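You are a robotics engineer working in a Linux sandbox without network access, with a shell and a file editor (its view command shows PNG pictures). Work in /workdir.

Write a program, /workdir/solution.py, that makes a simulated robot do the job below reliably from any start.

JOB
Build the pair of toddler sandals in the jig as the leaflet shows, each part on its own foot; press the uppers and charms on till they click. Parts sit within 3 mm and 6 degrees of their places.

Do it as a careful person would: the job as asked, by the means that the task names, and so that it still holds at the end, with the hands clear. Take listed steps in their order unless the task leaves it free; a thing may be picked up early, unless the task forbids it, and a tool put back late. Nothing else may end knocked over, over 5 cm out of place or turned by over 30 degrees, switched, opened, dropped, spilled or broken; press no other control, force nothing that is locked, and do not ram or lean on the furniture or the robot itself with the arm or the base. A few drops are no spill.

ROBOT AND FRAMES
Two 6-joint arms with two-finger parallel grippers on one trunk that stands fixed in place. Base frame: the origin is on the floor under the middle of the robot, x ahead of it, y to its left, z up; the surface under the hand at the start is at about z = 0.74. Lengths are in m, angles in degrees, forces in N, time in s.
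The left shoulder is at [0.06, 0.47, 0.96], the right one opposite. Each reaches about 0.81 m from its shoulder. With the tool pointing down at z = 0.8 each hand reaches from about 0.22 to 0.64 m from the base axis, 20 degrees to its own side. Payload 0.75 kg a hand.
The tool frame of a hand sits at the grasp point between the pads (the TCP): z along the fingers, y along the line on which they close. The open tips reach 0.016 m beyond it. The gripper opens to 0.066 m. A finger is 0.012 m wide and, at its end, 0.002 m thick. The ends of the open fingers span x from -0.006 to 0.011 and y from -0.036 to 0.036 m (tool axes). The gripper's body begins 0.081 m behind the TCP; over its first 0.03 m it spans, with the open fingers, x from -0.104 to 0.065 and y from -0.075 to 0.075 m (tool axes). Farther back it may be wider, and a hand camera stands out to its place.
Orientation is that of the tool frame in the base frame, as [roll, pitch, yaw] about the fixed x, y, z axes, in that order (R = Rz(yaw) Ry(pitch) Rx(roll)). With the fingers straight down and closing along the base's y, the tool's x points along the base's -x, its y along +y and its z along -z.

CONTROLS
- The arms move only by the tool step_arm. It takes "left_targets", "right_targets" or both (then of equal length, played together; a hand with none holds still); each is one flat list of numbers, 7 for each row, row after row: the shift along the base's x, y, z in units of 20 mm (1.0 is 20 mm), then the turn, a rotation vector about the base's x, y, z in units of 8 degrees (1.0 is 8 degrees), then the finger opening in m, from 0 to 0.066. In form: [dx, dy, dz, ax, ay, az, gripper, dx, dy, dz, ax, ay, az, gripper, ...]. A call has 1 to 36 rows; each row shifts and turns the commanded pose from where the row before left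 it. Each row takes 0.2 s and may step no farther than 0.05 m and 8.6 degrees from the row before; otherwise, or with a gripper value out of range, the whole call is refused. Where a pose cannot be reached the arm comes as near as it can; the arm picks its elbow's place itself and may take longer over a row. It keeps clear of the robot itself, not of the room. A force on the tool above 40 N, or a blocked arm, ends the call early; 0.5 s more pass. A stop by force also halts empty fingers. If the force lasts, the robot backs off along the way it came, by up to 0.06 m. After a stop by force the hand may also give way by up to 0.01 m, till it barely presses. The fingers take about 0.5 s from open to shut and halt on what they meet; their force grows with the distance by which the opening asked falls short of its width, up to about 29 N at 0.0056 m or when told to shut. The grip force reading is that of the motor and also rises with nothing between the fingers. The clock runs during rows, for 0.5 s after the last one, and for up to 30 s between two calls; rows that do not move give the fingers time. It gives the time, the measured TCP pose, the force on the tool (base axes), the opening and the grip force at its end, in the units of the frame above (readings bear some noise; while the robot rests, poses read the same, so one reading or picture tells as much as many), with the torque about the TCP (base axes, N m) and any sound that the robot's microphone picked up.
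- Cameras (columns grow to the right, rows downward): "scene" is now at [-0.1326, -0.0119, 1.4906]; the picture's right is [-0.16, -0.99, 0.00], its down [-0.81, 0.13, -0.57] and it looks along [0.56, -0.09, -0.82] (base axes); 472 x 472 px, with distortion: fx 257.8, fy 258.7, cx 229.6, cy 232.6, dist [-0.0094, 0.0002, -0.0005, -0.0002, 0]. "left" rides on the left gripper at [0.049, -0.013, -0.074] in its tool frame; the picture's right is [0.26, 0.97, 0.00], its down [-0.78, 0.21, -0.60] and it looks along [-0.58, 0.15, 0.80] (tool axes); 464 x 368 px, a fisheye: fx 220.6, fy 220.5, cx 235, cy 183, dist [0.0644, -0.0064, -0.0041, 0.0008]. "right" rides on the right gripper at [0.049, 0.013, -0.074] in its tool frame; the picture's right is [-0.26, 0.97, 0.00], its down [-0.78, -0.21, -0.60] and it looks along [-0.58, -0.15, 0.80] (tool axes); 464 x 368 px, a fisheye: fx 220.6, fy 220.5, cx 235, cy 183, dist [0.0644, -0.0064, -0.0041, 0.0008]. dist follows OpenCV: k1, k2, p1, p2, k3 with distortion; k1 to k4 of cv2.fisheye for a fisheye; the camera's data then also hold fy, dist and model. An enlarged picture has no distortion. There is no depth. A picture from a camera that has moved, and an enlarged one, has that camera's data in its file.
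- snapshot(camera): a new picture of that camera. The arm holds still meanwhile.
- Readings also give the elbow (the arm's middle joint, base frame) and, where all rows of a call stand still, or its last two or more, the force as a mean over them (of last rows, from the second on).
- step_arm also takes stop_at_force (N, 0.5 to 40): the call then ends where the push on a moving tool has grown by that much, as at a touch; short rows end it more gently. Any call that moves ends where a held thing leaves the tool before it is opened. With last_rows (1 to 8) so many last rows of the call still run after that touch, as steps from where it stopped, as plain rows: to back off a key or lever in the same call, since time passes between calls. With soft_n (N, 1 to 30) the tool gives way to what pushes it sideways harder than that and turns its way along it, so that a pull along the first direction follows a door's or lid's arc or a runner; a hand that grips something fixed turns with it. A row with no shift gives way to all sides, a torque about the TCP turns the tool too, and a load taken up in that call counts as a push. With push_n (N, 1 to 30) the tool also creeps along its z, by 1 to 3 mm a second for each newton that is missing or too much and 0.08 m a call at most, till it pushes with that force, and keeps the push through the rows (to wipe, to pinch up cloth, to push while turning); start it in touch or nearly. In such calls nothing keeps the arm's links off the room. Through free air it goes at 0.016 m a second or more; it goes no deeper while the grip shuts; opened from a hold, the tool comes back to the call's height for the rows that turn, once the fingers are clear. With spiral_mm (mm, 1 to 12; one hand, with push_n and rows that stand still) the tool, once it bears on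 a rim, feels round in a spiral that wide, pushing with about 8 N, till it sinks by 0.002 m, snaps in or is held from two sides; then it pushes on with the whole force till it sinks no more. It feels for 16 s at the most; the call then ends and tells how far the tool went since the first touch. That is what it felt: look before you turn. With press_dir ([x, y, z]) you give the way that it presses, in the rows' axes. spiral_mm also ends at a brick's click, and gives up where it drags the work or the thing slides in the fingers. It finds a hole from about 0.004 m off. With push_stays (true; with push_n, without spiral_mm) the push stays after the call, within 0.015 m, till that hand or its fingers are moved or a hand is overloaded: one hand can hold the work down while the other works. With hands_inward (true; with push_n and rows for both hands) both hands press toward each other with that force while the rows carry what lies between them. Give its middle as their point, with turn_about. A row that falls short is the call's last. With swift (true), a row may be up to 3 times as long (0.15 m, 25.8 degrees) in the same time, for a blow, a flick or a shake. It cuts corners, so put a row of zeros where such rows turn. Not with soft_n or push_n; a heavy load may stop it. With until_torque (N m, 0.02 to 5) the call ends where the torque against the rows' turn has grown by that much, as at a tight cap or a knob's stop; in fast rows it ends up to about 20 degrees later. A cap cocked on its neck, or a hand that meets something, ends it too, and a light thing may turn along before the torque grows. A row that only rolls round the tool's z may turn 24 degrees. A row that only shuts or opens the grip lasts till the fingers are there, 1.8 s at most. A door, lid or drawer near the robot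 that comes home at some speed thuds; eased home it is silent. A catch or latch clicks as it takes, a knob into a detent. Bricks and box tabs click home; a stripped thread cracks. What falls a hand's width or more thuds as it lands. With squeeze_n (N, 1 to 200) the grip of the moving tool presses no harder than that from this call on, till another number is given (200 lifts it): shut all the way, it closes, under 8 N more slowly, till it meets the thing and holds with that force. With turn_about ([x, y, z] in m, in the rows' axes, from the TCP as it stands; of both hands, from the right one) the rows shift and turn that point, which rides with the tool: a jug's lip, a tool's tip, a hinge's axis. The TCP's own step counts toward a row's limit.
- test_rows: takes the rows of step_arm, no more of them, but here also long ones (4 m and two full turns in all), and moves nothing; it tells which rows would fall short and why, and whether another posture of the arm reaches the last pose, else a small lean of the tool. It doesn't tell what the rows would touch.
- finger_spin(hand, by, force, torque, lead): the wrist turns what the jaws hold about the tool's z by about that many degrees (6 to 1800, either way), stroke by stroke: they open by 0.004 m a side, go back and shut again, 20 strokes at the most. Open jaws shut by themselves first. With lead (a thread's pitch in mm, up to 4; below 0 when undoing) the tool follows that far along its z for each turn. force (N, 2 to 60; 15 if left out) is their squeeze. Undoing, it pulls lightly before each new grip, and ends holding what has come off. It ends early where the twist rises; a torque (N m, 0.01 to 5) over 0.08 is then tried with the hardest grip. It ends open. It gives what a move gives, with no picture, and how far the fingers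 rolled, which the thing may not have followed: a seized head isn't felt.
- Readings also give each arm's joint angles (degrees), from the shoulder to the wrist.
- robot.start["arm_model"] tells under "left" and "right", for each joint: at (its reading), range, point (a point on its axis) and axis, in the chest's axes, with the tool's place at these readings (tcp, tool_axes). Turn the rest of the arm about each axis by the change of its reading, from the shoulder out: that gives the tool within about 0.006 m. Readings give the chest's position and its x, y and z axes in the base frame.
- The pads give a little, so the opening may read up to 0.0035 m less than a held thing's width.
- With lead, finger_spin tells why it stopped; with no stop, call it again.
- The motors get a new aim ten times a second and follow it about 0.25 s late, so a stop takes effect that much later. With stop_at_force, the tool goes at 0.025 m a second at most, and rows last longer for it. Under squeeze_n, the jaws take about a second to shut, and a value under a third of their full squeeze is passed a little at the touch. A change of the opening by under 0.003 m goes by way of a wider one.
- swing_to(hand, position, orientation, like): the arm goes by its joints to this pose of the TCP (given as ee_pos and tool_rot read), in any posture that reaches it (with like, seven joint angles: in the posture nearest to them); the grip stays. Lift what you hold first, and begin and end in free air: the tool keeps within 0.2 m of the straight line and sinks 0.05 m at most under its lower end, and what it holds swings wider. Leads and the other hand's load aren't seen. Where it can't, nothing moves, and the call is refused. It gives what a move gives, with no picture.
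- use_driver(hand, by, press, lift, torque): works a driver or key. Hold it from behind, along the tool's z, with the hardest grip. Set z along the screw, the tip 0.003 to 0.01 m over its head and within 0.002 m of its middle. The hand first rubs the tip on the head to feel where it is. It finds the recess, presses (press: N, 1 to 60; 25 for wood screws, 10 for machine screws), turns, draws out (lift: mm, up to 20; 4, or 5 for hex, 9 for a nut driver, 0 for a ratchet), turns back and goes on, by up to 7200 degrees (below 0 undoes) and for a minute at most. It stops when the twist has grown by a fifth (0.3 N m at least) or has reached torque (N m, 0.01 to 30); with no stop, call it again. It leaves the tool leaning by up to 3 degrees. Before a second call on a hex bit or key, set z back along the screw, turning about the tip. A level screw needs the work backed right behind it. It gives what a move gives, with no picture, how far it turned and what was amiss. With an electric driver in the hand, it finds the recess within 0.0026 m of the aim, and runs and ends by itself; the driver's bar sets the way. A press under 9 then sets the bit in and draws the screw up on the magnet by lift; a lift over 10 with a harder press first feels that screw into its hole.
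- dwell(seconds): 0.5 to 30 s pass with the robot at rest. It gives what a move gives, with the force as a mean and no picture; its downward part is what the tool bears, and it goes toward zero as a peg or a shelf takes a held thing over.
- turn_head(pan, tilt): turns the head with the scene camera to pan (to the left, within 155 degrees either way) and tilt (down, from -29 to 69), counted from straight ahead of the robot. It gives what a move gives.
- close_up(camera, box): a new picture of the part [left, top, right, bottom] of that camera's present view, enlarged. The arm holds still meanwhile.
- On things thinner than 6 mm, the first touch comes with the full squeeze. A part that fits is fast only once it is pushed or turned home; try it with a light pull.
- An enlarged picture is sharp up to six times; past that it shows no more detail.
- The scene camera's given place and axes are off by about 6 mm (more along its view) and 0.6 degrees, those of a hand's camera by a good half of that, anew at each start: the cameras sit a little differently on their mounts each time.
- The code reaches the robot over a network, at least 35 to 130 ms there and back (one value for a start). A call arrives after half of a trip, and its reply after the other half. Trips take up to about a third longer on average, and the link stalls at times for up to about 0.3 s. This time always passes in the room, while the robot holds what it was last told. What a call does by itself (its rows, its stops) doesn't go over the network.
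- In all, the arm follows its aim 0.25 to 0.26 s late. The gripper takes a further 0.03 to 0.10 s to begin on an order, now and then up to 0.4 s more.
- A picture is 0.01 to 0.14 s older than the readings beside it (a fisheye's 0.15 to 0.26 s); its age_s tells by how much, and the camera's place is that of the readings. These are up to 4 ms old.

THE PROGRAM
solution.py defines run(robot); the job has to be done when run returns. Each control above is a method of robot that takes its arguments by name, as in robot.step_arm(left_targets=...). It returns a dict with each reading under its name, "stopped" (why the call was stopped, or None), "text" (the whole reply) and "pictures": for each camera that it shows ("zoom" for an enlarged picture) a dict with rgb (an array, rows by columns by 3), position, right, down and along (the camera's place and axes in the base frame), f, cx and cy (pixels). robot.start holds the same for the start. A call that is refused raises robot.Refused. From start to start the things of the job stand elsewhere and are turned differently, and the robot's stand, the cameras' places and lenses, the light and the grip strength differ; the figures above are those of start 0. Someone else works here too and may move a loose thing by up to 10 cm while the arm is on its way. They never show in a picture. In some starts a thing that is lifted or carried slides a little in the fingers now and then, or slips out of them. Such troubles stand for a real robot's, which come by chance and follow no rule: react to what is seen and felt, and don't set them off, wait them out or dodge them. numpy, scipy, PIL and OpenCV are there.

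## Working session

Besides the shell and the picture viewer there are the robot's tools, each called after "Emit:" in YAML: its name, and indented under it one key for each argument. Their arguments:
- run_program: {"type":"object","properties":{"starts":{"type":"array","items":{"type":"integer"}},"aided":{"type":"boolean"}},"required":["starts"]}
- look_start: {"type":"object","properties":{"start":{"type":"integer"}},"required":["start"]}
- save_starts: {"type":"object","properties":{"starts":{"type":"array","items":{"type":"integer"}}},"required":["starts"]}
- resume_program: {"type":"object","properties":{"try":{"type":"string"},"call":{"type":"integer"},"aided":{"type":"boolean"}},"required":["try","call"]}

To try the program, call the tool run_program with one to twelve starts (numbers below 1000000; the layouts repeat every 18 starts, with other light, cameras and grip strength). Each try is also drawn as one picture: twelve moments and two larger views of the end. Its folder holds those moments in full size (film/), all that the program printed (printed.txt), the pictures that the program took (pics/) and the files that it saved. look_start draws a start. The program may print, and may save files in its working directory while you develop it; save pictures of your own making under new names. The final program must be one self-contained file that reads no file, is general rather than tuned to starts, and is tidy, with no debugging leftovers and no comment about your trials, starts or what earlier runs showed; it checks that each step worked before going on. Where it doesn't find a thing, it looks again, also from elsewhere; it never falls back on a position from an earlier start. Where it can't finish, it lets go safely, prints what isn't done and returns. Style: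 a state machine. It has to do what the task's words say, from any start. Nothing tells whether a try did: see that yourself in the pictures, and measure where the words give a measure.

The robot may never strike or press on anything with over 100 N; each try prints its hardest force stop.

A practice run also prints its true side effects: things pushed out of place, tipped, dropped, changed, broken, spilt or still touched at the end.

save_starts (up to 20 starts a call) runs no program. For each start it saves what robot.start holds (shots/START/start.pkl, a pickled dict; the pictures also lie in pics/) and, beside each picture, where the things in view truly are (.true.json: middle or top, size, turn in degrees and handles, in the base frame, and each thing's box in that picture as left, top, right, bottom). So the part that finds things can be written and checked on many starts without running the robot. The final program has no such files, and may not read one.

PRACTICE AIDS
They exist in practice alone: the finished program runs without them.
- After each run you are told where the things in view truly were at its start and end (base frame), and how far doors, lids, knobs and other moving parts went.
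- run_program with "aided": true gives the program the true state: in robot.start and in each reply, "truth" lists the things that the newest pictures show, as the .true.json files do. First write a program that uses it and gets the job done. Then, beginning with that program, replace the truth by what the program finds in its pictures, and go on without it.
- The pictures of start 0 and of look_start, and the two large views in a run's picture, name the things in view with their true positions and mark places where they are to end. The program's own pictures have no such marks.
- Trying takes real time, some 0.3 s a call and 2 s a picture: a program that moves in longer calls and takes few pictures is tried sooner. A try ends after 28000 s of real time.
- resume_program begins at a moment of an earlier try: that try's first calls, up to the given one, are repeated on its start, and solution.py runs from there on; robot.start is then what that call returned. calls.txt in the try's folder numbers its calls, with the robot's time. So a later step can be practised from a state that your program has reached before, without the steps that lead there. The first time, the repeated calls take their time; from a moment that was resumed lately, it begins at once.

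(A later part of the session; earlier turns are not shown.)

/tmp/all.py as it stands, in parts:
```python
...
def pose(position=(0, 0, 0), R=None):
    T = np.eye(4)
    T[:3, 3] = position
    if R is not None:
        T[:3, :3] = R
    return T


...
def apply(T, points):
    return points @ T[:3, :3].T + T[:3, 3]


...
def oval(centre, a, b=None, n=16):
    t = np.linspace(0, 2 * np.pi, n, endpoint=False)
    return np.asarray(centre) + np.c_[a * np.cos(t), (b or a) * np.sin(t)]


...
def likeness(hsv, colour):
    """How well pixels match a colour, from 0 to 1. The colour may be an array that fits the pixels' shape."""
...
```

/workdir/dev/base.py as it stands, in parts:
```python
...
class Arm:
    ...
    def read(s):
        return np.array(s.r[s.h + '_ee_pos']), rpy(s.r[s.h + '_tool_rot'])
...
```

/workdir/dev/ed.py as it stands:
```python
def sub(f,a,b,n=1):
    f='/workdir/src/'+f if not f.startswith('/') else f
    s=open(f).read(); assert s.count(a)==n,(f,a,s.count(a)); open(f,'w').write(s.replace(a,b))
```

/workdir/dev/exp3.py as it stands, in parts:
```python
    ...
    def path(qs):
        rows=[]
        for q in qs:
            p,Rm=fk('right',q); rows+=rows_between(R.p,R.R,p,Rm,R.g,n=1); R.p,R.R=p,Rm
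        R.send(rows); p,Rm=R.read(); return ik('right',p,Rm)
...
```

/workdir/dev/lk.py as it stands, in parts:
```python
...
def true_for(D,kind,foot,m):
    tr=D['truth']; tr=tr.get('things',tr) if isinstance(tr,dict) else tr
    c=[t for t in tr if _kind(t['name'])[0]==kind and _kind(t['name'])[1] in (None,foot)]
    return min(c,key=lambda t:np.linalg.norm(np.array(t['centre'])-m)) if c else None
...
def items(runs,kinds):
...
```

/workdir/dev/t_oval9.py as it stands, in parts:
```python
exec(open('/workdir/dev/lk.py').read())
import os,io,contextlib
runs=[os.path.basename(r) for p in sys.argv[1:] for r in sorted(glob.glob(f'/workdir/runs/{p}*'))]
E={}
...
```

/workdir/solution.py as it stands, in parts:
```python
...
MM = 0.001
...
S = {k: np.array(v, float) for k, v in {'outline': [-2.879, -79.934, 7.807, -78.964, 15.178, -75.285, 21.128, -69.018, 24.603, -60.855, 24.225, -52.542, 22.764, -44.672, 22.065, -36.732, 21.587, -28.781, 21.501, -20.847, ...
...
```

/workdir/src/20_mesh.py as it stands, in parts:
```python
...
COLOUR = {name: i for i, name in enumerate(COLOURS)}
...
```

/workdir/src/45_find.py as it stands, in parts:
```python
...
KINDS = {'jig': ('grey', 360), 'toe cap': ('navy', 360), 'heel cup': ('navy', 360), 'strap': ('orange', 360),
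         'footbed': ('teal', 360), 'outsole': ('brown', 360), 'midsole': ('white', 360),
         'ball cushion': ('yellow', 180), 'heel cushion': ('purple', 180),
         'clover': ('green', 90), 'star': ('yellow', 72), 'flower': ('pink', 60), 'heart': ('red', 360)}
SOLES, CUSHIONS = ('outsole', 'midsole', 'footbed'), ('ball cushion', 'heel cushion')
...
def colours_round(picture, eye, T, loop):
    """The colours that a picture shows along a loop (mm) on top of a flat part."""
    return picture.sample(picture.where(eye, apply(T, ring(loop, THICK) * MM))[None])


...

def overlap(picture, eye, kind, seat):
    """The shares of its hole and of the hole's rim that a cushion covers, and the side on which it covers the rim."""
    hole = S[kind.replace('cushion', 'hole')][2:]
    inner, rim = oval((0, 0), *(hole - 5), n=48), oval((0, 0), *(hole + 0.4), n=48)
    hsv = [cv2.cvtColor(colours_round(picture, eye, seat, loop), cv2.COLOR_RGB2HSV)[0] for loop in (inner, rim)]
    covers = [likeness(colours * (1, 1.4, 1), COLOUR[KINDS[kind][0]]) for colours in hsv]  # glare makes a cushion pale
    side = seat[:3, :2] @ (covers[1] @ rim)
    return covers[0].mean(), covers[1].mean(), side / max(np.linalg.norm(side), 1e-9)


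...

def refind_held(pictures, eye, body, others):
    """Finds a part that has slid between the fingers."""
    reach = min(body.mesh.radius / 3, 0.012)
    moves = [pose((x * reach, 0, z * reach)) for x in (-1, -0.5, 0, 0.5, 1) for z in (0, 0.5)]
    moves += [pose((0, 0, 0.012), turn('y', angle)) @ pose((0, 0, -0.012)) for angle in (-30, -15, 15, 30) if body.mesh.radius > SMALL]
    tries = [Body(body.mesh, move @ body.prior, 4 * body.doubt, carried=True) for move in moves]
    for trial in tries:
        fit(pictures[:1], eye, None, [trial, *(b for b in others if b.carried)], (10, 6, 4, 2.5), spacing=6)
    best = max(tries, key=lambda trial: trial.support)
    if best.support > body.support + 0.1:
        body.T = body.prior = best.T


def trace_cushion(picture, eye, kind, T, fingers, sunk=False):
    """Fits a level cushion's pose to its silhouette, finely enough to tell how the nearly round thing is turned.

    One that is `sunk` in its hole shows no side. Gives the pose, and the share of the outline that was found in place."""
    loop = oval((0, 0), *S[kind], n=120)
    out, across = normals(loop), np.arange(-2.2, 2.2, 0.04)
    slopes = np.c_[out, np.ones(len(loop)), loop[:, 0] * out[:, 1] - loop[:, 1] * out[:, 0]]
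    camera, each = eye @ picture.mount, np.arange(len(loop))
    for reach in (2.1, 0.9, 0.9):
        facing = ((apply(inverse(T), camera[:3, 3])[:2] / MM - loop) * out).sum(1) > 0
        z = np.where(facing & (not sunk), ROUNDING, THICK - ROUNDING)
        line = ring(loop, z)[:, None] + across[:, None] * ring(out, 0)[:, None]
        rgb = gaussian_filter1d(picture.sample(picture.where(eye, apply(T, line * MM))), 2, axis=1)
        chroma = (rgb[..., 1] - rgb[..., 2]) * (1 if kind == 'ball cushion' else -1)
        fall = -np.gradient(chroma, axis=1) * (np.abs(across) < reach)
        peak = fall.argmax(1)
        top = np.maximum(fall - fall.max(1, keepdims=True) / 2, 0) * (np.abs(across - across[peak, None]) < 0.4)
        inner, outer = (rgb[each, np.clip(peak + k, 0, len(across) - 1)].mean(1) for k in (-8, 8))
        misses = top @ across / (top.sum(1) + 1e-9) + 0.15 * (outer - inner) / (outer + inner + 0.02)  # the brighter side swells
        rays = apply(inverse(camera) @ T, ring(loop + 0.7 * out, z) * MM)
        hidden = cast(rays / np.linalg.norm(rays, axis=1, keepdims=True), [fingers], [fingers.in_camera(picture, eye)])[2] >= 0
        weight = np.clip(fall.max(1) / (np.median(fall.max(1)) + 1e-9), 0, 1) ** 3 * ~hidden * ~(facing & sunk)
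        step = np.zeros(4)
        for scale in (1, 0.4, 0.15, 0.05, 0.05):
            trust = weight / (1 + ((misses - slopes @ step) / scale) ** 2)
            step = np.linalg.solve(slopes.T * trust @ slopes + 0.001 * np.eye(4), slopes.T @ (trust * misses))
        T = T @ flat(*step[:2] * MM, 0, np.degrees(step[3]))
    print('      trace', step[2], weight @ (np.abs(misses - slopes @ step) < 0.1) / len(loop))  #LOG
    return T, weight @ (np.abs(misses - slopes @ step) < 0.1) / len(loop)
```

```bash
cd /workdir; cat dev/ed.py; python3 - <<'E'
exec(open('dev/ed.py').read())
sub('src/45_find.py','''    hsv = [cv2.cvtColor(colours_round(picture, eye, seat, loop), cv2.COLOR_RGB2HSV)[0] for loop in (inner, rim)]
    covers = [likeness(colours * (1, 1.4, 1), COLOUR[KINDS[kind][0]]) for colours in hsv]  # glare makes a cushion pale
''','''    rgb = np.array([colours_round(picture, eye, seat, loop)[0] for loop in (inner, rim)])
    covers = tint(rgb, kind) > {'ball cushion': 0.48, 'heel cushion': 0.15}[kind] * np.maximum(rgb.max(-1), 0.25)
''')
sub('src/45_find.py','''def overlap(picture''','''def tint(rgb, kind):
    """How far some colours lean to that of a cushion: yellow is greener than blue, and purple bluer than green."""
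    return (rgb[..., 1] - rgb[..., 2]) * (1 if kind == 'ball cushion' else -1)


def overlap(picture''')
sub('src/45_find.py','''        chroma = (rgb[..., 1] - rgb[..., 2]) * (1 if kind == 'ball cushion' else -1)
        fall = -np.gradient(chroma, axis=1) * (np.abs(across) < reach)
''','''        fall = -np.gradient(tint(rgb, kind), axis=1) * (np.abs(across) < reach)
''')
E
cat > dev/t_rim3.py <<'E'
exec(open('/workdir/dev/lk.py').read())
import os
runs=[os.path.basename(r) for p in sys.argv[1:] for r in sorted(glob.glob(f'/workdir/runs/{p}*'))]
for run,k,D,B,kind,foot,st in items(runs,CUSHIONS):
    if not D['truth'] or st!='placed': continue
    t=true_for(D,kind,foot,apply(B.T,B.mesh.middle)); p=D['pictures'][-1]
    ms=[q for q in D['parts'] if q[0]=='midsole' and q[1]==foot][0]; m=1 if foot=='L' else -1; H=S[kind.replace('cushion','hole')]
    seat=ms[5]@pose(np.array([m*H[0],H[1],0])*MM)
    rgb=colours_round(p,D['eye'],seat,oval((0,0),*(H[2:]-5),n=48))[0]
    print(run,k,kind[:4],t['tilt'],np.round(overlap(p,D['eye'],kind,seat)[:2],2),(tint(rgb,kind)/rgb.max(1)).min().round(2),rgb.max(1).min().round(2))
E
python3 dev/t_rim3.py 01 020 021 022 023 024 2>&1 | tail -70; cat dev/lk.py
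```

```text
def sub(f,a,b,n=1):
    f='/workdir/src/'+f if not f.startswith('/') else f
    s=open(f).read(); assert s.count(a)==n,(f,a,s.count(a)); open(f,'w').write(s.replace(a,b))
Traceback (most recent call last):
  File "/workdir/dev/t_rim3.py", line 10, in <module>
    print(run,k,kind[:4],t['tilt'],np.round(overlap(p,D['eye'],kind,seat)[:2],2),(tint(rgb,kind)/rgb.max(1)).min().round(2),rgb.max(1).min().round(2))
                                                                                  ^^^^
NameError: name 'tint' is not defined. Did you mean: 'int'?
# view looks: vl.py run idx...
exec(open('/workdir/dev/lib.py').read())
def load_look(run,k):
    D=pickle.load(open(f'/workdir/runs/{run}/looks/{k:03d}.pkl','rb')); pics=[]
    for d in D['pics']:
        p=Picture.__new__(Picture); p.__dict__.update(d,_maps={}); p.rgb=(p.raw*(p.gain/255)).astype(np.float32); pics.append(p)
    D['pictures']=pics
    D['bodies']=[Body(mesh_for(*shape),T1,doubt) for kind,foot,shape,state,T0,T1,doubt in D['parts']]
    D['carried']=[Body(fingers_mesh(D['width']),np.eye(4),carried=True,mute=True)]
    if D['held']: D['carried'].append(Body(mesh_for(*D['held'][0]),D['held'][2],D['held'][3],carried=True))
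    return D
exec(open('/workdir/dev/harness.py').read().split('class Spy')[0])
def true_for(D,kind,foot,m):
    tr=D['truth']; tr=tr.get('things',tr) if isinstance(tr,dict) else tr
    c=[t for t in tr if _kind(t['name'])[0]==kind and _kind(t['name'])[1] in (None,foot)]
    return min(c,key=lambda t:np.linalg.norm(np.array(t['centre'])-m)) if c else None
def refit(D,reaches=(7,4,2.5)):
    eye,cov=fit(D['pictures'],D['eye'],D['expected'][2],D['bodies']+D['carried'],reaches); return eye
def items(runs,kinds):
  for run in runs:
    for f in sorted(glob.glob(f'/workdir/runs/{run}/looks/*.pkl')):
        k=int(f[-7:-4]); D0=pickle.load(open(f,'rb'))
        kind=D0['held'][0][0] if D0['held'] else D0['focus'][0] if D0['focus'] else None
        if kind not in kinds or len(D0['pics'])<2: continue
        D=load_look(run,k)
        if D['held']: B=D['carried'][1]; st='held'; foot=D['held'][0][1]
        else:
            i=[p[:2] for p in D['parts']].index(D['focus']); B=D['bodies'][i]; st=D['parts'][i][3]; foot=D['focus'][1]
        yield run,k,D,B,kind,foot,stTraceback (most recent call last):
  File "<stdin>", line 2, in <module>
  File "<string>", line 3, in sub
FileNotFoundError: [Errno 2] No such file or directory: '/workdir/src/src/45_find.py'
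```

```bash
cd /workdir; python3 - <<'E'
exec(open('dev/ed.py').read())
sub('45_find.py','''    hsv = [cv2.cvtColor(colours_round(picture, eye, seat, loop), cv2.COLOR_RGB2HSV)[0] for loop in (inner, rim)]
    covers = [likeness(colours * (1, 1.4, 1), COLOUR[KINDS[kind][0]]) for colours in hsv]  # glare makes a cushion pale
''','''    rgb = np.array([colours_round(picture, eye, seat, loop)[0] for loop in (inner, rim)])
    covers = tint(rgb, kind) > {'ball cushion': 0.48, 'heel cushion': 0.15}[kind] * np.maximum(rgb.max(-1), 0.25)
''')
sub('45_find.py','''def overlap(picture''','''def tint(rgb, kind):
    """How far some colours lean to that of a cushion: yellow is greener than blue, and purple bluer than green."""
    return (rgb[..., 1] - rgb[..., 2]) * (1 if kind == 'ball cushion' else -1)


def overlap(picture''')
sub('45_find.py','''        chroma = (rgb[..., 1] - rgb[..., 2]) * (1 if kind == 'ball cushion' else -1)
        fall = -np.gradient(chroma, axis=1) * (np.abs(across) < reach)
''','''        fall = -np.gradient(tint(rgb, kind), axis=1) * (np.abs(across) < reach)
''')
E
python3 dev/t_rim3.py 01 020 021 022 023 024 2>&1 | tail -70
```

```text
013_start2 36 ball 0 [0. 0.] 0.27 0.16
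013_start2 41 ball 0 [1. 0.] 0.64 0.62
015_start0 23 ball 22 [0.71 0.23] 0.41 0.77
015_start0 32 heel 0 [1. 0.] 0.53 0.46
015_start1 27 ball 0 [1. 0.] 0.5 0.63
015_start1 39 heel 22 [1.   0.17] 0.29 0.48
015_start3 23 ball 0 [1. 0.] 0.66 0.57
015_start3 28 heel 0 [1. 0.] 0.37 0.35
015_start6 35 ball 0 [1. 0.] 0.6 0.63
015_start6 40 heel 0 [1. 0.] 0.59 0.39
020_start2 38 ball 0 [1. 0.] 0.63 0.6
020_start2 43 ball 0 [1. 0.] 0.63 0.67
020_start2 48 heel 0 [1. 0.] 0.29 0.42
020_start2 68 heel 0 [1. 0.] 0.28 0.42
020_start4 38 ball 0 [1. 0.] 0.66 0.69
020_start4 44 ball 0 [1. 0.] 0.67 0.63
020_start4 49 heel 0 [1. 0.] 0.29 0.43
020_start4 54 heel 0 [1. 0.] 0.5 0.41
020_start5 33 ball 0 [1. 0.] 0.65 0.61
020_start5 38 ball 0 [1. 0.] 0.68 0.59
020_start5 43 heel 0 [1. 0.] 0.48 0.32
020_start5 48 heel 0 [1. 0.] 0.46 0.33
020_start7 34 ball 0 [1. 0.] 0.69 0.69
020_start7 39 ball 0 [1. 0.] 0.69 0.67
020_start7 47 heel 0 [1. 0.] 0.34 0.49
020_start7 52 heel 0 [1. 0.] 0.37 0.5
024_start10 36 ball 0 [1. 0.] 0.63 0.68
024_start10 41 ball 0 [1. 0.] 0.64 0.63
024_start10 49 heel 0 [1. 0.] 0.22 0.29
024_start10 55 heel 0 [1. 0.] 0.29 0.45
024_start11 101 ball 0 [1. 0.] 0.57 0.6
024_start11 107 ball 0 [1. 0.] 0.67 0.56
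024_start11 112 heel 0 [1. 0.] 0.29 0.35
024_start11 117 heel 0 [1. 0.] 0.32 0.37
024_start8 40 ball 0 [1. 0.] 0.7 0.57
024_start8 46 ball 0 [1. 0.] 0.7 0.69
024_start8 51 heel 0 [1. 0.] 0.59 0.47
024_start8 57 heel 0 [1. 0.] 0.43 0.36
024_start9 38 ball 0 [1. 0.] 0.68 0.68
024_start9 44 ball 0 [1. 0.] 0.64 0.64
024_start9 49 heel 0 [1. 0.] 0.23 0.41
024_start9 54 heel 0 [1. 0.] 0.32 0.4
```

```bash
cd /workdir; cat src/10_geometry.py src/20_mesh.py src/30_shapes.py; cat src/params.json
```

```text
import re
import time
from functools import lru_cache
from itertools import product

import cv2
import numpy as np
from scipy.interpolate import CubicSpline, PchipInterpolator
from scipy.linalg import block_diag
from scipy.ndimage import gaussian_filter1d
from scipy.optimize import linear_sum_assignment
from scipy.spatial import Delaunay
from scipy.spatial.transform import Rotation

# ---------------------------------------------------------------- poses

MM = 0.001
UP = np.array([0.0, 0.0, 1.0])


def turn(axis, degrees):
    """Rotation matrix about the x, y or z axis."""
    c, s = np.cos(np.radians(degrees)), np.sin(np.radians(degrees))
    i, j = {'x': (1, 2), 'y': (2, 0), 'z': (0, 1)}[axis]
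    R = np.eye(3)
    R[i, i], R[i, j], R[j, i], R[j, j] = c, -s, s, c
    return R


def pose(position=(0, 0, 0), R=None):
    T = np.eye(4)
    T[:3, 3] = position
    if R is not None:
        T[:3, :3] = R
    return T


def flat(x, y, z, yaw):
    return pose((x, y, z), turn('z', yaw))


def inverse(T):
    return pose(-T[:3, :3].T @ T[:3, 3], T[:3, :3].T)


def apply(T, points):
    return points @ T[:3, :3].T + T[:3, 3]


def shifted(T, by):
    return pose(T[:3, 3] + by, T[:3, :3])


def above(T, height):
    return shifted(T, UP * height)


def twist(d):
    """Pose from a shift (m) and a rotation vector (rad)."""
    return pose(d[:3], cv2.Rodrigues(np.array(d[3:], float))[0])


def untwist(T):
    return np.r_[T[:3, 3], Rotation.from_matrix(T[:3, :3]).as_rotvec()]


def blend(A, B, share):
    step = Rotation.from_matrix(A[:3, :3].T @ B[:3, :3]).as_rotvec()
    return pose(A[:3, 3] + share * (B[:3, 3] - A[:3, 3]), A[:3, :3] @ cv2.Rodrigues(share * step)[0])


def gap(A, B):
    """Distance (m) and angle (degrees) between two poses."""
    d = untwist(inverse(A) @ B)
    return np.linalg.norm(d[:3]), np.degrees(np.linalg.norm(d[3:]))


def yaw_of(T):
    return np.degrees(np.arctan2(T[1, 0] - T[0, 1], T[0, 0] + T[1, 1]))


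def tilt_of(T):
    return np.degrees(np.arccos(np.clip(T[2, 2], -1, 1)))


def wrap(angle, period=360.0):
    return (angle + period / 2) % period - period / 2


def spread(xy, z, tilt, yaw):
    """Uncertainty of a pose along its own axes, given in mm and degrees."""
    return np.r_[np.array([xy, xy, z]) * MM, np.radians([tilt, tilt, yaw])]


def depth_inside(polygon, xy):
    """How far points lie inside a convex polygon; below zero outside."""
    sides = np.roll(polygon, -1, 0) - polygon
    inward = sides[:, ::-1] * (-1, 1) / np.linalg.norm(sides, axis=1, keepdims=True)
    inward *= np.sign(inward[0] @ (polygon.mean(0) - polygon[0]))
    return (xy @ inward.T - (polygon * inward).sum(1)).min(-1)


# ---------------------------------------------------------------- meshes

COLOURS = ('any', 'black', 'grey', 'white', 'brown', 'teal', 'cyan', 'navy', 'orange', 'yellow', 'purple',
           'pink', 'green', 'red', 'wood')
COLOUR = {name: i for i, name in enumerate(COLOURS)}


def ring(xy, z):
    return np.c_[xy, np.broadcast_to(z, len(xy))]


def oval(centre, a, b=None, n=16):
    t = np.linspace(0, 2 * np.pi, n, endpoint=False)
    return np.asarray(centre) + np.c_[a * np.cos(t), (b or a) * np.sin(t)]


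def normals(loop):
    """Outward normals of a loop that runs counter-clockwise."""
    t = np.roll(loop, -1, 0) - np.roll(loop, 1, 0)
    return t[:, ::-1] * (1, -1) / np.linalg.norm(t, axis=1, keepdims=True)


def subdivide(loop, n):
    step = (np.roll(loop, -1, 0) - loop)[:, None] * (np.arange(n) / n)[:, None]
    return (loop[:, None] + step).reshape(-1, loop.shape[1])


class Mesh:
    """Coloured triangles, built in mm. Each edge keeps the far corners of its two faces (-1: always drawn)."""

    def __init__(self):
        self.vertices, self.faces, self.colours, self.edges = [], [], [], []

    def _add(self, points):
        first = sum(len(v) for v in self.vertices)
        self.vertices.append(np.asarray(points, float))
        return first + np.arange(len(points))

    def skin(self, rings, colours, closed=True):
        """A surface through rings of points, with one colour for each band."""
        rings = np.asarray(rings, float)
        index = self._add(rings.reshape(-1, 3)).reshape(rings.shape[:2])
        if closed:
            index = np.c_[index, index[:, 0]]
        bands, n = index.shape[0] - 1, index.shape[1] - 1
        colours = [colours] * bands if isinstance(colours, str) else colours
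        for i in range(bands + 1):
            drawn = i in (0, bands) or colours[i] != colours[i - 1]
            for j in range(n):
                far = (-1, -1) if drawn else (index[i - 1, j], index[i + 1, j + 1])
                self.edges.append((index[i, j], index[i, j + 1], *far))
        for i in range(bands):
            for j in range(n):
                a, b, c, d = index[i, j], index[i, j + 1], index[i + 1, j + 1], index[i + 1, j]
                self.faces += [(a, b, c), (a, c, d)]
                self.colours += [COLOUR[colours[i]]] * 2
                self.edges.append((a, c, b, d))
                self.edges.append((a, d, c, index[i, (j - 1) % n]) if closed or j else (a, d, -1, -1))
            if not closed:
                self.edges.append((index[i, n], index[i + 1, n], -1, -1))

    def sheet(self, loop, place, colour, drawn=False):
        """A filled polygon, put at a height or mapped onto a surface by a function."""
        index = self._add(place(loop) if callable(place) else ring(loop, place))
        contour = loop.astype(np.float32)
        for triangle in Delaunay(loop, qhull_options='QJ').simplices:
            if cv2.pointPolygonTest(contour, tuple(loop[triangle].mean(0)), True) > 1e-3:
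                self.faces.append(tuple(index[triangle]))
                self.colours.append(COLOUR[colour])
        if drawn:
            self.edges += [(a, b, -1, -1) for a, b in zip(index, np.roll(index, -1))]

    def prism(self, loop, low, high, colour, side=None):
        self.skin([ring(loop, low), ring(loop, high)], side or colour)
        self.sheet(loop, high, colour)

    def post(self, centre, profile, colour, n=10):
        """A round post with a profile of (radius, height) pairs."""
        self.skin([ring(oval(centre, r, n=n), z) for r, z in profile], colour)
        self.sheet(oval(centre, profile[-1][0], n=n), profile[-1][1], colour)

    def letter(self, foot, layout, place, colour, ground):
        """Prints L or R so that it reads rightly once the mesh of a right foot is mirrored."""
        x, y, height, width, slant = layout
        stretch = np.array([(width if foot == 'L' else -width, 0), (slant, height)])
        for k, name in enumerate(['glyph L'] if foot == 'L' else ['glyph R', 'glyph R eye']):
            points = subdivide(S[name].reshape(-1, 2) / 20, 2 if foot == 'R' else 3) @ stretch + (x, y)
            self.sheet(points, lambda xy: place(xy, 0.06 * (k + 1)), ground if k else colour, drawn=True)

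    def finish(self, foot='L', origin=(0, 0, 0)):
        self.vertices = (np.concatenate(self.vertices) - origin) * MM * ((1, 1, 1) if foot == 'L' else (-1, 1, 1))
        self.faces, self.colours, self.edges = np.array(self.faces), np.array(self.colours), np.array(self.edges)
        self.low, self.high = self.vertices.min(0), self.vertices.max(0)
        self.middle = (self.low + self.high) / 2
        self.radius = np.linalg.norm(self.vertices - self.middle, axis=1).max()
        return self

    @lru_cache(maxsize=None)
    def cloud(self, spacing):
        """Points spread over the surface, and their colours."""
        corners = self.vertices[self.faces]
        area = np.linalg.norm(np.cross(corners[:, 1] - corners[:, 0], corners[:, 2] - corners[:, 0]), axis=1) / 2
        chance = np.random.default_rng(0)
        face = chance.choice(len(area), int(6 * area.sum() / spacing ** 2), p=area / area.sum())
        points = np.einsum('nk,nkj->nj', chance.dirichlet((1, 1, 1), len(face)), corners[face])
        _, first = np.unique(np.round(points / spacing) @ (1, 1e3, 1e6), return_index=True)
        return points[first], self.colours[face[first]]


# ---------------------------------------------------------------- the parts' shapes
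# All in mm for the left foot, in the axes of its sole: x to the right, y to the toe. The right foot is its mirror.

#PARAMS
THICK, ROUNDING = 8.0, 2.5  # of the flat parts, and of a cushion's edges


def sole_outline(n=96):
    points = np.reshape(S['outline'], (-1, 2))
    spline = CubicSpline(np.arange(len(points) + 1), np.r_[points, points[:1]], bc_type='periodic')
    return spline(np.linspace(0, len(points), n, endpoint=False))


def pegs():
    return np.reshape(S['pegs'], (3, 2, 2))


def level(z):
    return lambda xy, lift: ring(xy, z + lift)


def sole_mesh(kind, foot):
    mesh = Mesh()
    colour = {'outsole': 'brown', 'midsole': 'white', 'footbed': 'teal'}[kind]
    mesh.prism(sole_outline(), 0, THICK, colour, 'any' if kind == 'midsole' else None)
    mesh.letter(foot, S['sole letter ' + foot], level(THICK), 'black' if kind == 'midsole' else 'white', colour)
    peg, shoulder, tip, hole = S['peg']
    for centre in pegs().reshape(-1, 2):
        if kind == 'outsole':
            mesh.post(centre, [(peg, THICK), (peg, shoulder), (0.5, tip)], colour, n=8)
        else:
            mesh.sheet(oval(centre, hole, n=12), THICK + 0.05, 'any', drawn=True)
    if kind == 'midsole':
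        for x, y, a, b in (S['ball hole'], S['heel hole']):
            mesh.sheet(oval((x, y), a, b, 32), THICK + 0.05, 'any', drawn=True)
    return mesh.finish(foot)


def cushion_mesh(kind):
    mesh = Mesh()
    colour = 'yellow' if kind == 'ball cushion' else 'purple'
    profile = [(0.7, 0), (0, 0.7), (0, THICK - 0.7), (0.7, THICK + 0.1)]
    mesh.skin([ring(oval((0, 0), *(S[kind] - inset), n=40), z) for inset, z in profile], colour)
    mesh.sheet(oval((0, 0), *(S[kind] - 0.7), n=40), THICK + 0.1, colour)
    return mesh.finish()


def charm_outline(kind):
    """A charm as it is worn. The radii of a lobed one run from the middle of a lobe to the notch beside it."""
    _, lobes, first_lobe = CHARMS[kind]
    if kind == 'heart':
        t = np.linspace(2 * np.pi, 0, 48, endpoint=False)
        wide, tall, lift = S[kind]
        rise = 13 * np.cos(t) - 5 * np.cos(2 * t) - 2 * np.cos(3 * t) - np.cos(4 * t)
        return np.c_[wide * 16 * np.sin(t) ** 3, tall * rise + lift]
    period = np.r_[S[kind], S[kind][-2:0:-1]]
    angles = np.radians(first_lobe) + np.linspace(0, 2 * np.pi, len(period) * lobes, endpoint=False)
    return np.tile(period, lobes)[:, None] * np.c_[np.cos(angles), np.sin(angles)]


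def charm_mesh(kind):
    mesh = Mesh()
    mesh.prism(charm_outline(kind), 0, THICK, CHARMS[kind][0])
    return mesh.finish()


CHARMS = {'clover': ('green', 4, 45), 'star': ('yellow', 5, 90), 'flower': ('pink', 6, 0), 'heart': ('red', 1, -90)}


def add_sockets(mesh, row, colour):
    radius, height = S['socket']
    for centre in pegs()[row]:
        mesh.post(centre, [(radius, 0), (radius, height)], colour, n=12)


def arched_mesh(kind, foot):
    """A toe cap or strap: arches across the sole, lined and trimmed in cyan, with a stud on top."""
    colour, row = ('navy', 0) if kind == 'toe cap' else ('orange', 1)
    stations = np.reshape(S[kind], (-1, 4))
    ys = stations[:, 0]
    section = PchipInterpolator(ys, stations[:, 1:])
    power, wall, trim, front_trim = S[kind + ' shell']
    t = np.linspace(0, np.pi, 21)
    t = t - 0.35 * np.sin(2 * t)
    across, up = np.sign(np.cos(t)) * np.abs(np.cos(t)) ** (2 / power), np.abs(np.sin(t)) ** (2 / power)

    def arch(y, inset=0.0):
        left, right, height = section(y)
        half = (right - left) / 2 - inset
        return np.c_[(left + right) / 2 + half * across, np.full(len(t), y), max(height - inset, 0.1) * up]

    def on_top(xy, lift):
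        left, right, height = section(xy[:, 1]).T
        u = np.abs(2 * xy[:, 0] - left - right) / (right - left)
        return ring(xy, height * (1 - u ** power) ** (1 / power) + lift)

    inner = np.r_[ys[0], ys[0] + trim, (ys[:-1] + ys[1:]) / 2, ys[1:-1], ys[-1] - front_trim, ys[-1]]
    inner = np.sort(inner)
    mesh = Mesh()
    outside = ['cyan'] + [colour] * (len(inner) - 3) + ['cyan']
    mesh.skin([arch(ys[0], wall)] + [arch(y) for y in inner] + [arch(y, wall) for y in ys[::-1]],
              ['cyan'] + outside + ['cyan'] * len(ys), closed=False)
    add_sockets(mesh, row, colour)
    x, y, seat = S[kind + ' stud']
    disc, stud, shoulder, tip = S['stud']
    mesh.post((x, y), [(disc, seat - 4), (disc, seat)], colour, n=16)  #DISC
    mesh.post((x, y), [(stud, seat), (stud, seat + shoulder), (stud / 2, seat + tip)], colour)  #STUD
    for layout in S[kind + ' letters ' + foot].reshape(2, -1):
        mesh.letter(foot, layout, on_top, 'white', colour)
    return mesh.finish(foot, (x, y, 0))


def heel_cup_mesh(foot):
    """An upright wall round the heel."""
    table = np.reshape(S['heel cup'], (-1, 3))
    path = CubicSpline(np.arange(len(table)), table)(np.linspace(0, len(table) - 1, 2 * len(table) - 1))
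    tangent = np.gradient(path[:, :2], axis=0)
    out = tangent[:, ::-1] * (1, -1) / np.linalg.norm(tangent, axis=1, keepdims=True)
    wall, trim, lean = S['heel cup shell']
    xy, top = path[:, :2], path[:, 2]
    high = xy + out * (lean * top / 40)[:, None]
    rings = [ring(xy, 0), ring(high, top - trim), ring(high, top), ring(high - wall * out, top), ring(xy - wall * out, 0)]
    mesh = Mesh()
    mesh.skin(rings, ['navy', 'cyan', 'cyan', 'cyan'], closed=False)
    add_sockets(mesh, 2, 'navy')
    back = np.abs(xy[:, 0]) < 19

    def on_back(xz, lift):
        return np.c_[xz[:, 0], np.interp(xz[:, 0], xy[back, 0], xy[back, 1]) - lean * xz[:, 1] / 40 - 0.2 - lift, xz[:, 1]]

    mesh.letter(foot, S['heel cup letter ' + foot], on_back, 'white', 'navy')
    return mesh.finish(foot, (*pegs()[2].mean(0), 0))


def jig_mesh():
    """The jig's plate with its printed outlines."""
    mesh = Mesh()
    half_x, half_y, thick, foot_x, foot_y, line = S['jig']
    plate = np.array([(-half_x, -half_y), (half_x, -half_y), (half_x, half_y), (-half_x, half_y)])
    mesh.prism(plate, -thick, 0, 'grey')
    outline = sole_outline()
    width = S['jig line'][0]
    for foot, side in (('L', 1), ('R', -1)):
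        bands = [(outline + d * normals(outline) + (-foot_x, foot_y)) * (side, 1) for d in (line - width, line + width)]
        mesh.skin([ring(band, 0.05) for band in bands], 'white')
    for centre in S['jig pins'].reshape(-1, 2):
        mesh.post(centre, S['jig pin'].reshape(-1, 2), 'any', n=8)
    left, right = S['jig letters'].reshape(2, -1)
    mesh.letter('L', left, level(0), 'white', 'grey')
    mesh.letter('R', right, lambda xy, lift: ring(xy * (-1, 1), lift), 'white', 'grey')
    return mesh.finish(origin=(0, 0, -thick))


@lru_cache(maxsize=None)
def mesh_for(kind, foot):
    return jig_mesh() if kind == 'jig' else part_mesh(kind, foot)


def part_mesh(kind, foot):
    if kind in ('outsole', 'midsole', 'footbed'):
        return sole_mesh(kind, foot)
    if kind in ('toe cap', 'strap'):
        return arched_mesh(kind, foot)
    if kind == 'heel cup':
        return heel_cup_mesh(foot)
    return charm_mesh(kind) if kind in CHARMS else cushion_mesh(kind)


def finger_sections(opening):
    """Cross-sections of both fingers in the tool's axes, from the tip back."""
    z, back, front, inner, outer = np.reshape(S['finger'], (-1, 5)).T
    corners = np.array([(back, inner, z), (front, inner, z), (front, outer, z), (back, outer, z)]).transpose(2, 0, 1)
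    return [(corners + (0, opening / MM / 2, 0)) * (1, side, 1) for side in (1, -1)]


def fingers_mesh(opening):
    mesh = Mesh()
    for sections in finger_sections(opening):
        mesh.skin(np.r_[[np.tile(sections[0].mean(0), (4, 1)) + 0.01 * (sections[0] - sections[0].mean(0))], sections], 'black')
    return mesh.finish()
{"outline": [-2.879, -79.934, 7.807, -78.964, 15.178, -75.285, 21.128, -69.018, 24.603, -60.855, 24.225, -52.542, 22.764, -44.672, 22.065, -36.732, 21.587, -28.781, 21.501, -20.847, 21.85, -13.139, 23.583, -5.484, 26.002, 2.019, 28.571, 9.639, 30.721, 17.57, 31.461, 25.795, 31.391, 33.886, 31.257, 41.81, 30.969, 49.821, 30.709, 57.933, 29.021, 66.141, 24.846, 73.37, 18.036, 77.99, 10.18, 79.669, 2.177, 79.638, -5.495, 78.232, -12.707, 75.105, -18.994, 70.617, -23.942, 64.933, -27.217, 58.14, -28.707, 50.55, -29.596, 42.673, -30.72, 34.801, -31.205, 26.94, -31.086, 19.058, -30.418, 11.117, -29.366, 3.255, -28.261, -4.644, -27.168, -12.587, -26.51, -20.628, -25.946, -28.646, -25.501, -36.668, -25.072, -44.673, -24.817, -52.657, -24.217, -60.417, -21.584, -67.785, -16.377, -73.875, -11.764, -76.901], "pegs": [-23.457, 46.651, 25.143, 46.766, -24.031, 5.759, 21.644, 5.761, -19.095, -50.136, 18.182, -50.381], "peg": [2.222, 28.048, 30.818, 2.628], "ball hole": [0.048, 28.743, 14.555, 15.567], "heel hole": [0.14, -52.123, 11.591, 13.58], "ball cushion": [13.7, 14.7], "heel cushion": [10.8, 12.8], "star": [11.32, 10.966, 10.062, 8.806, 7.556, 6.568, 6.207], "flower": [11.0, 10.895, 10.587, 10.098, 9.46, 8.717, 7.92], "clover": [10.99, 10.893, 10.65, 10.242, 9.628, 8.827, 7.117], "heart": [0.655, 0.65, 0.0], "socket": [5.376, 8.303], "stud": [7.5, 2.0, 3.5, 5.0], "toe cap": [38.493, -30.586, 30.967, 28.498, 50.024, -28.952, 30.379, 28.17, 60.357, -26.655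, 29.834, 25.72, 68.638, -19.931, 27.033, 21.161, 74.603, -13.339, 22.867, 13.649, 79.725, 0.51, 11.119, 1.207], "toe cap shell": [2.88, 2.71, 1.292, 0.49], "toe cap stud": [0.8, 50.75, 30.0], "strap": [-7.809000000000001, -27.665, 22.856, 39.913, 7.601999999999999, -29.599, 27.453, 38.665, 18.948, -30.897, 30.785, 36.742], "strap shell": [2.909, 2.337, 1.366, 1.426], "strap stud": [0.0, 5.76, 40.0], "heel cup": [-27.184, -40.923, 26.212, -26.058, -44.939, 28.837, -26.007, -52.986, 32.89, -25.349, -61.181, 36.602, -22.372, -68.839, 38.194, -16.688, -74.953, 39.456, -9.218, -79.193, 40.393, -0.799, -80.146, 40.623, 7.588, -78.947, 40.346, 14.819, -74.822, 39.642, 20.399, -68.586, 38.27, 23.501, -60.673, 36.619, 23.15, -52.646, 32.921, 21.522, -44.821, 29.002, 20.202, -34.932, 22.566, 20.554, -28.286, 16.814], "heel cup shell": [3.034, 1.059, -2.184], "jig": [109.798, 109.496, 9.782, 56.506, 5.205, 0.379], "jig line": [0.815], "jig pins": [-44.1, 88.7, -91.1, 49.2, -20.7, 49.2, -86.9, -34.8, -29.1, -34.8, -50.9, -78.8, 56.5, 88.7, 20.7, 49.2, 91.1, 49.2, 29.1, -34.8, 86.9, -34.8, 61.5, -78.8], "jig pin": [3.5, 0.0, 3.5, 5.0, 1.2, 9.0], "jig letters": [-28.262, -93.785, 23.992, 24.925, -0.177, -29.516, -93.992, 24.173, 24.32, -0.131], "sole letter L": [-1.399, -21.736, 18.059, 18.764, -0.123], "sole letter R": [-2.49, -21.971, 17.198, 17.625, 0.007], "toe cap letters L": [-16.069, 50.823, 12.349, 9.925, 0.98, 17.967, 50.958, 12.352, 10.07, 0.426], "toe cap letters R": [-16.607, 50.781, 10.697, 8.486, 0.926, 17.644, 50.693, 10.643, 8.329, -0.011], "strap letters L": [-17.521, 5.603999999999999, 12.356, 9.122, -0.802, 15.957, 5.603, 12.351, 11.346, 2.521], "strap letters R": [-17.727, 5.4799999999999995, 10.873, 8.091, -0.157, 15.302, 5.651, 10.624, 9.231, 1.42], "heel cup letter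 L": [-2.871, 19.133, 19.633, 17.587, 0.079], "heel cup letter R": [-1.773, 18.802, 17.56, 20.32, 0.116], "finger": [16.516, -1.875, 7.832, -0.004, 2.166, -22.446, -16.341, 15.438, 4.078, 19.705, -36.338, -21.478, 18.319, 5.515, 25.053, -41.444, -23.346, 23.207, 6.034, 25.375, -45.703, -24.885, 26.517, 6.479, 25.836, -50.321, -26.697, 26.894, 6.984, 26.31, -54.283, -26.414, 25.095, 7.404, 26.753, -57.017, -24.014, 22.183, 7.97, 27.057, -58.503, -19.394, 18.408, 7.85, 26.938, -80.4, -19.279, 18.523, 7.85, 26.938], "glyph L": [-7.289, -10.16, 7.187, -10.175, 7.178, -6.668, -3.169, -6.639, -3.005, 10.037, -7.147, 10.016], "glyph R": [-9.259, -10.038, -4.875, -10.02, -4.94, -2.414, -0.236, -2.496, 4.363, -10.063, 9.253, -10.029, 3.906, -1.719, 6.88, 0.151, 8.128, 3.986, 7.021, 7.62, 4.412, 9.535, 0.814, 10.068, -9.292, 10.029], "glyph R eye": [-4.959, 0.922, 0.609, 0.97, 2.937, 1.633, 3.832, 3.806, 2.992, 5.956, 0.392, 6.624, -4.966, 6.671]}
```

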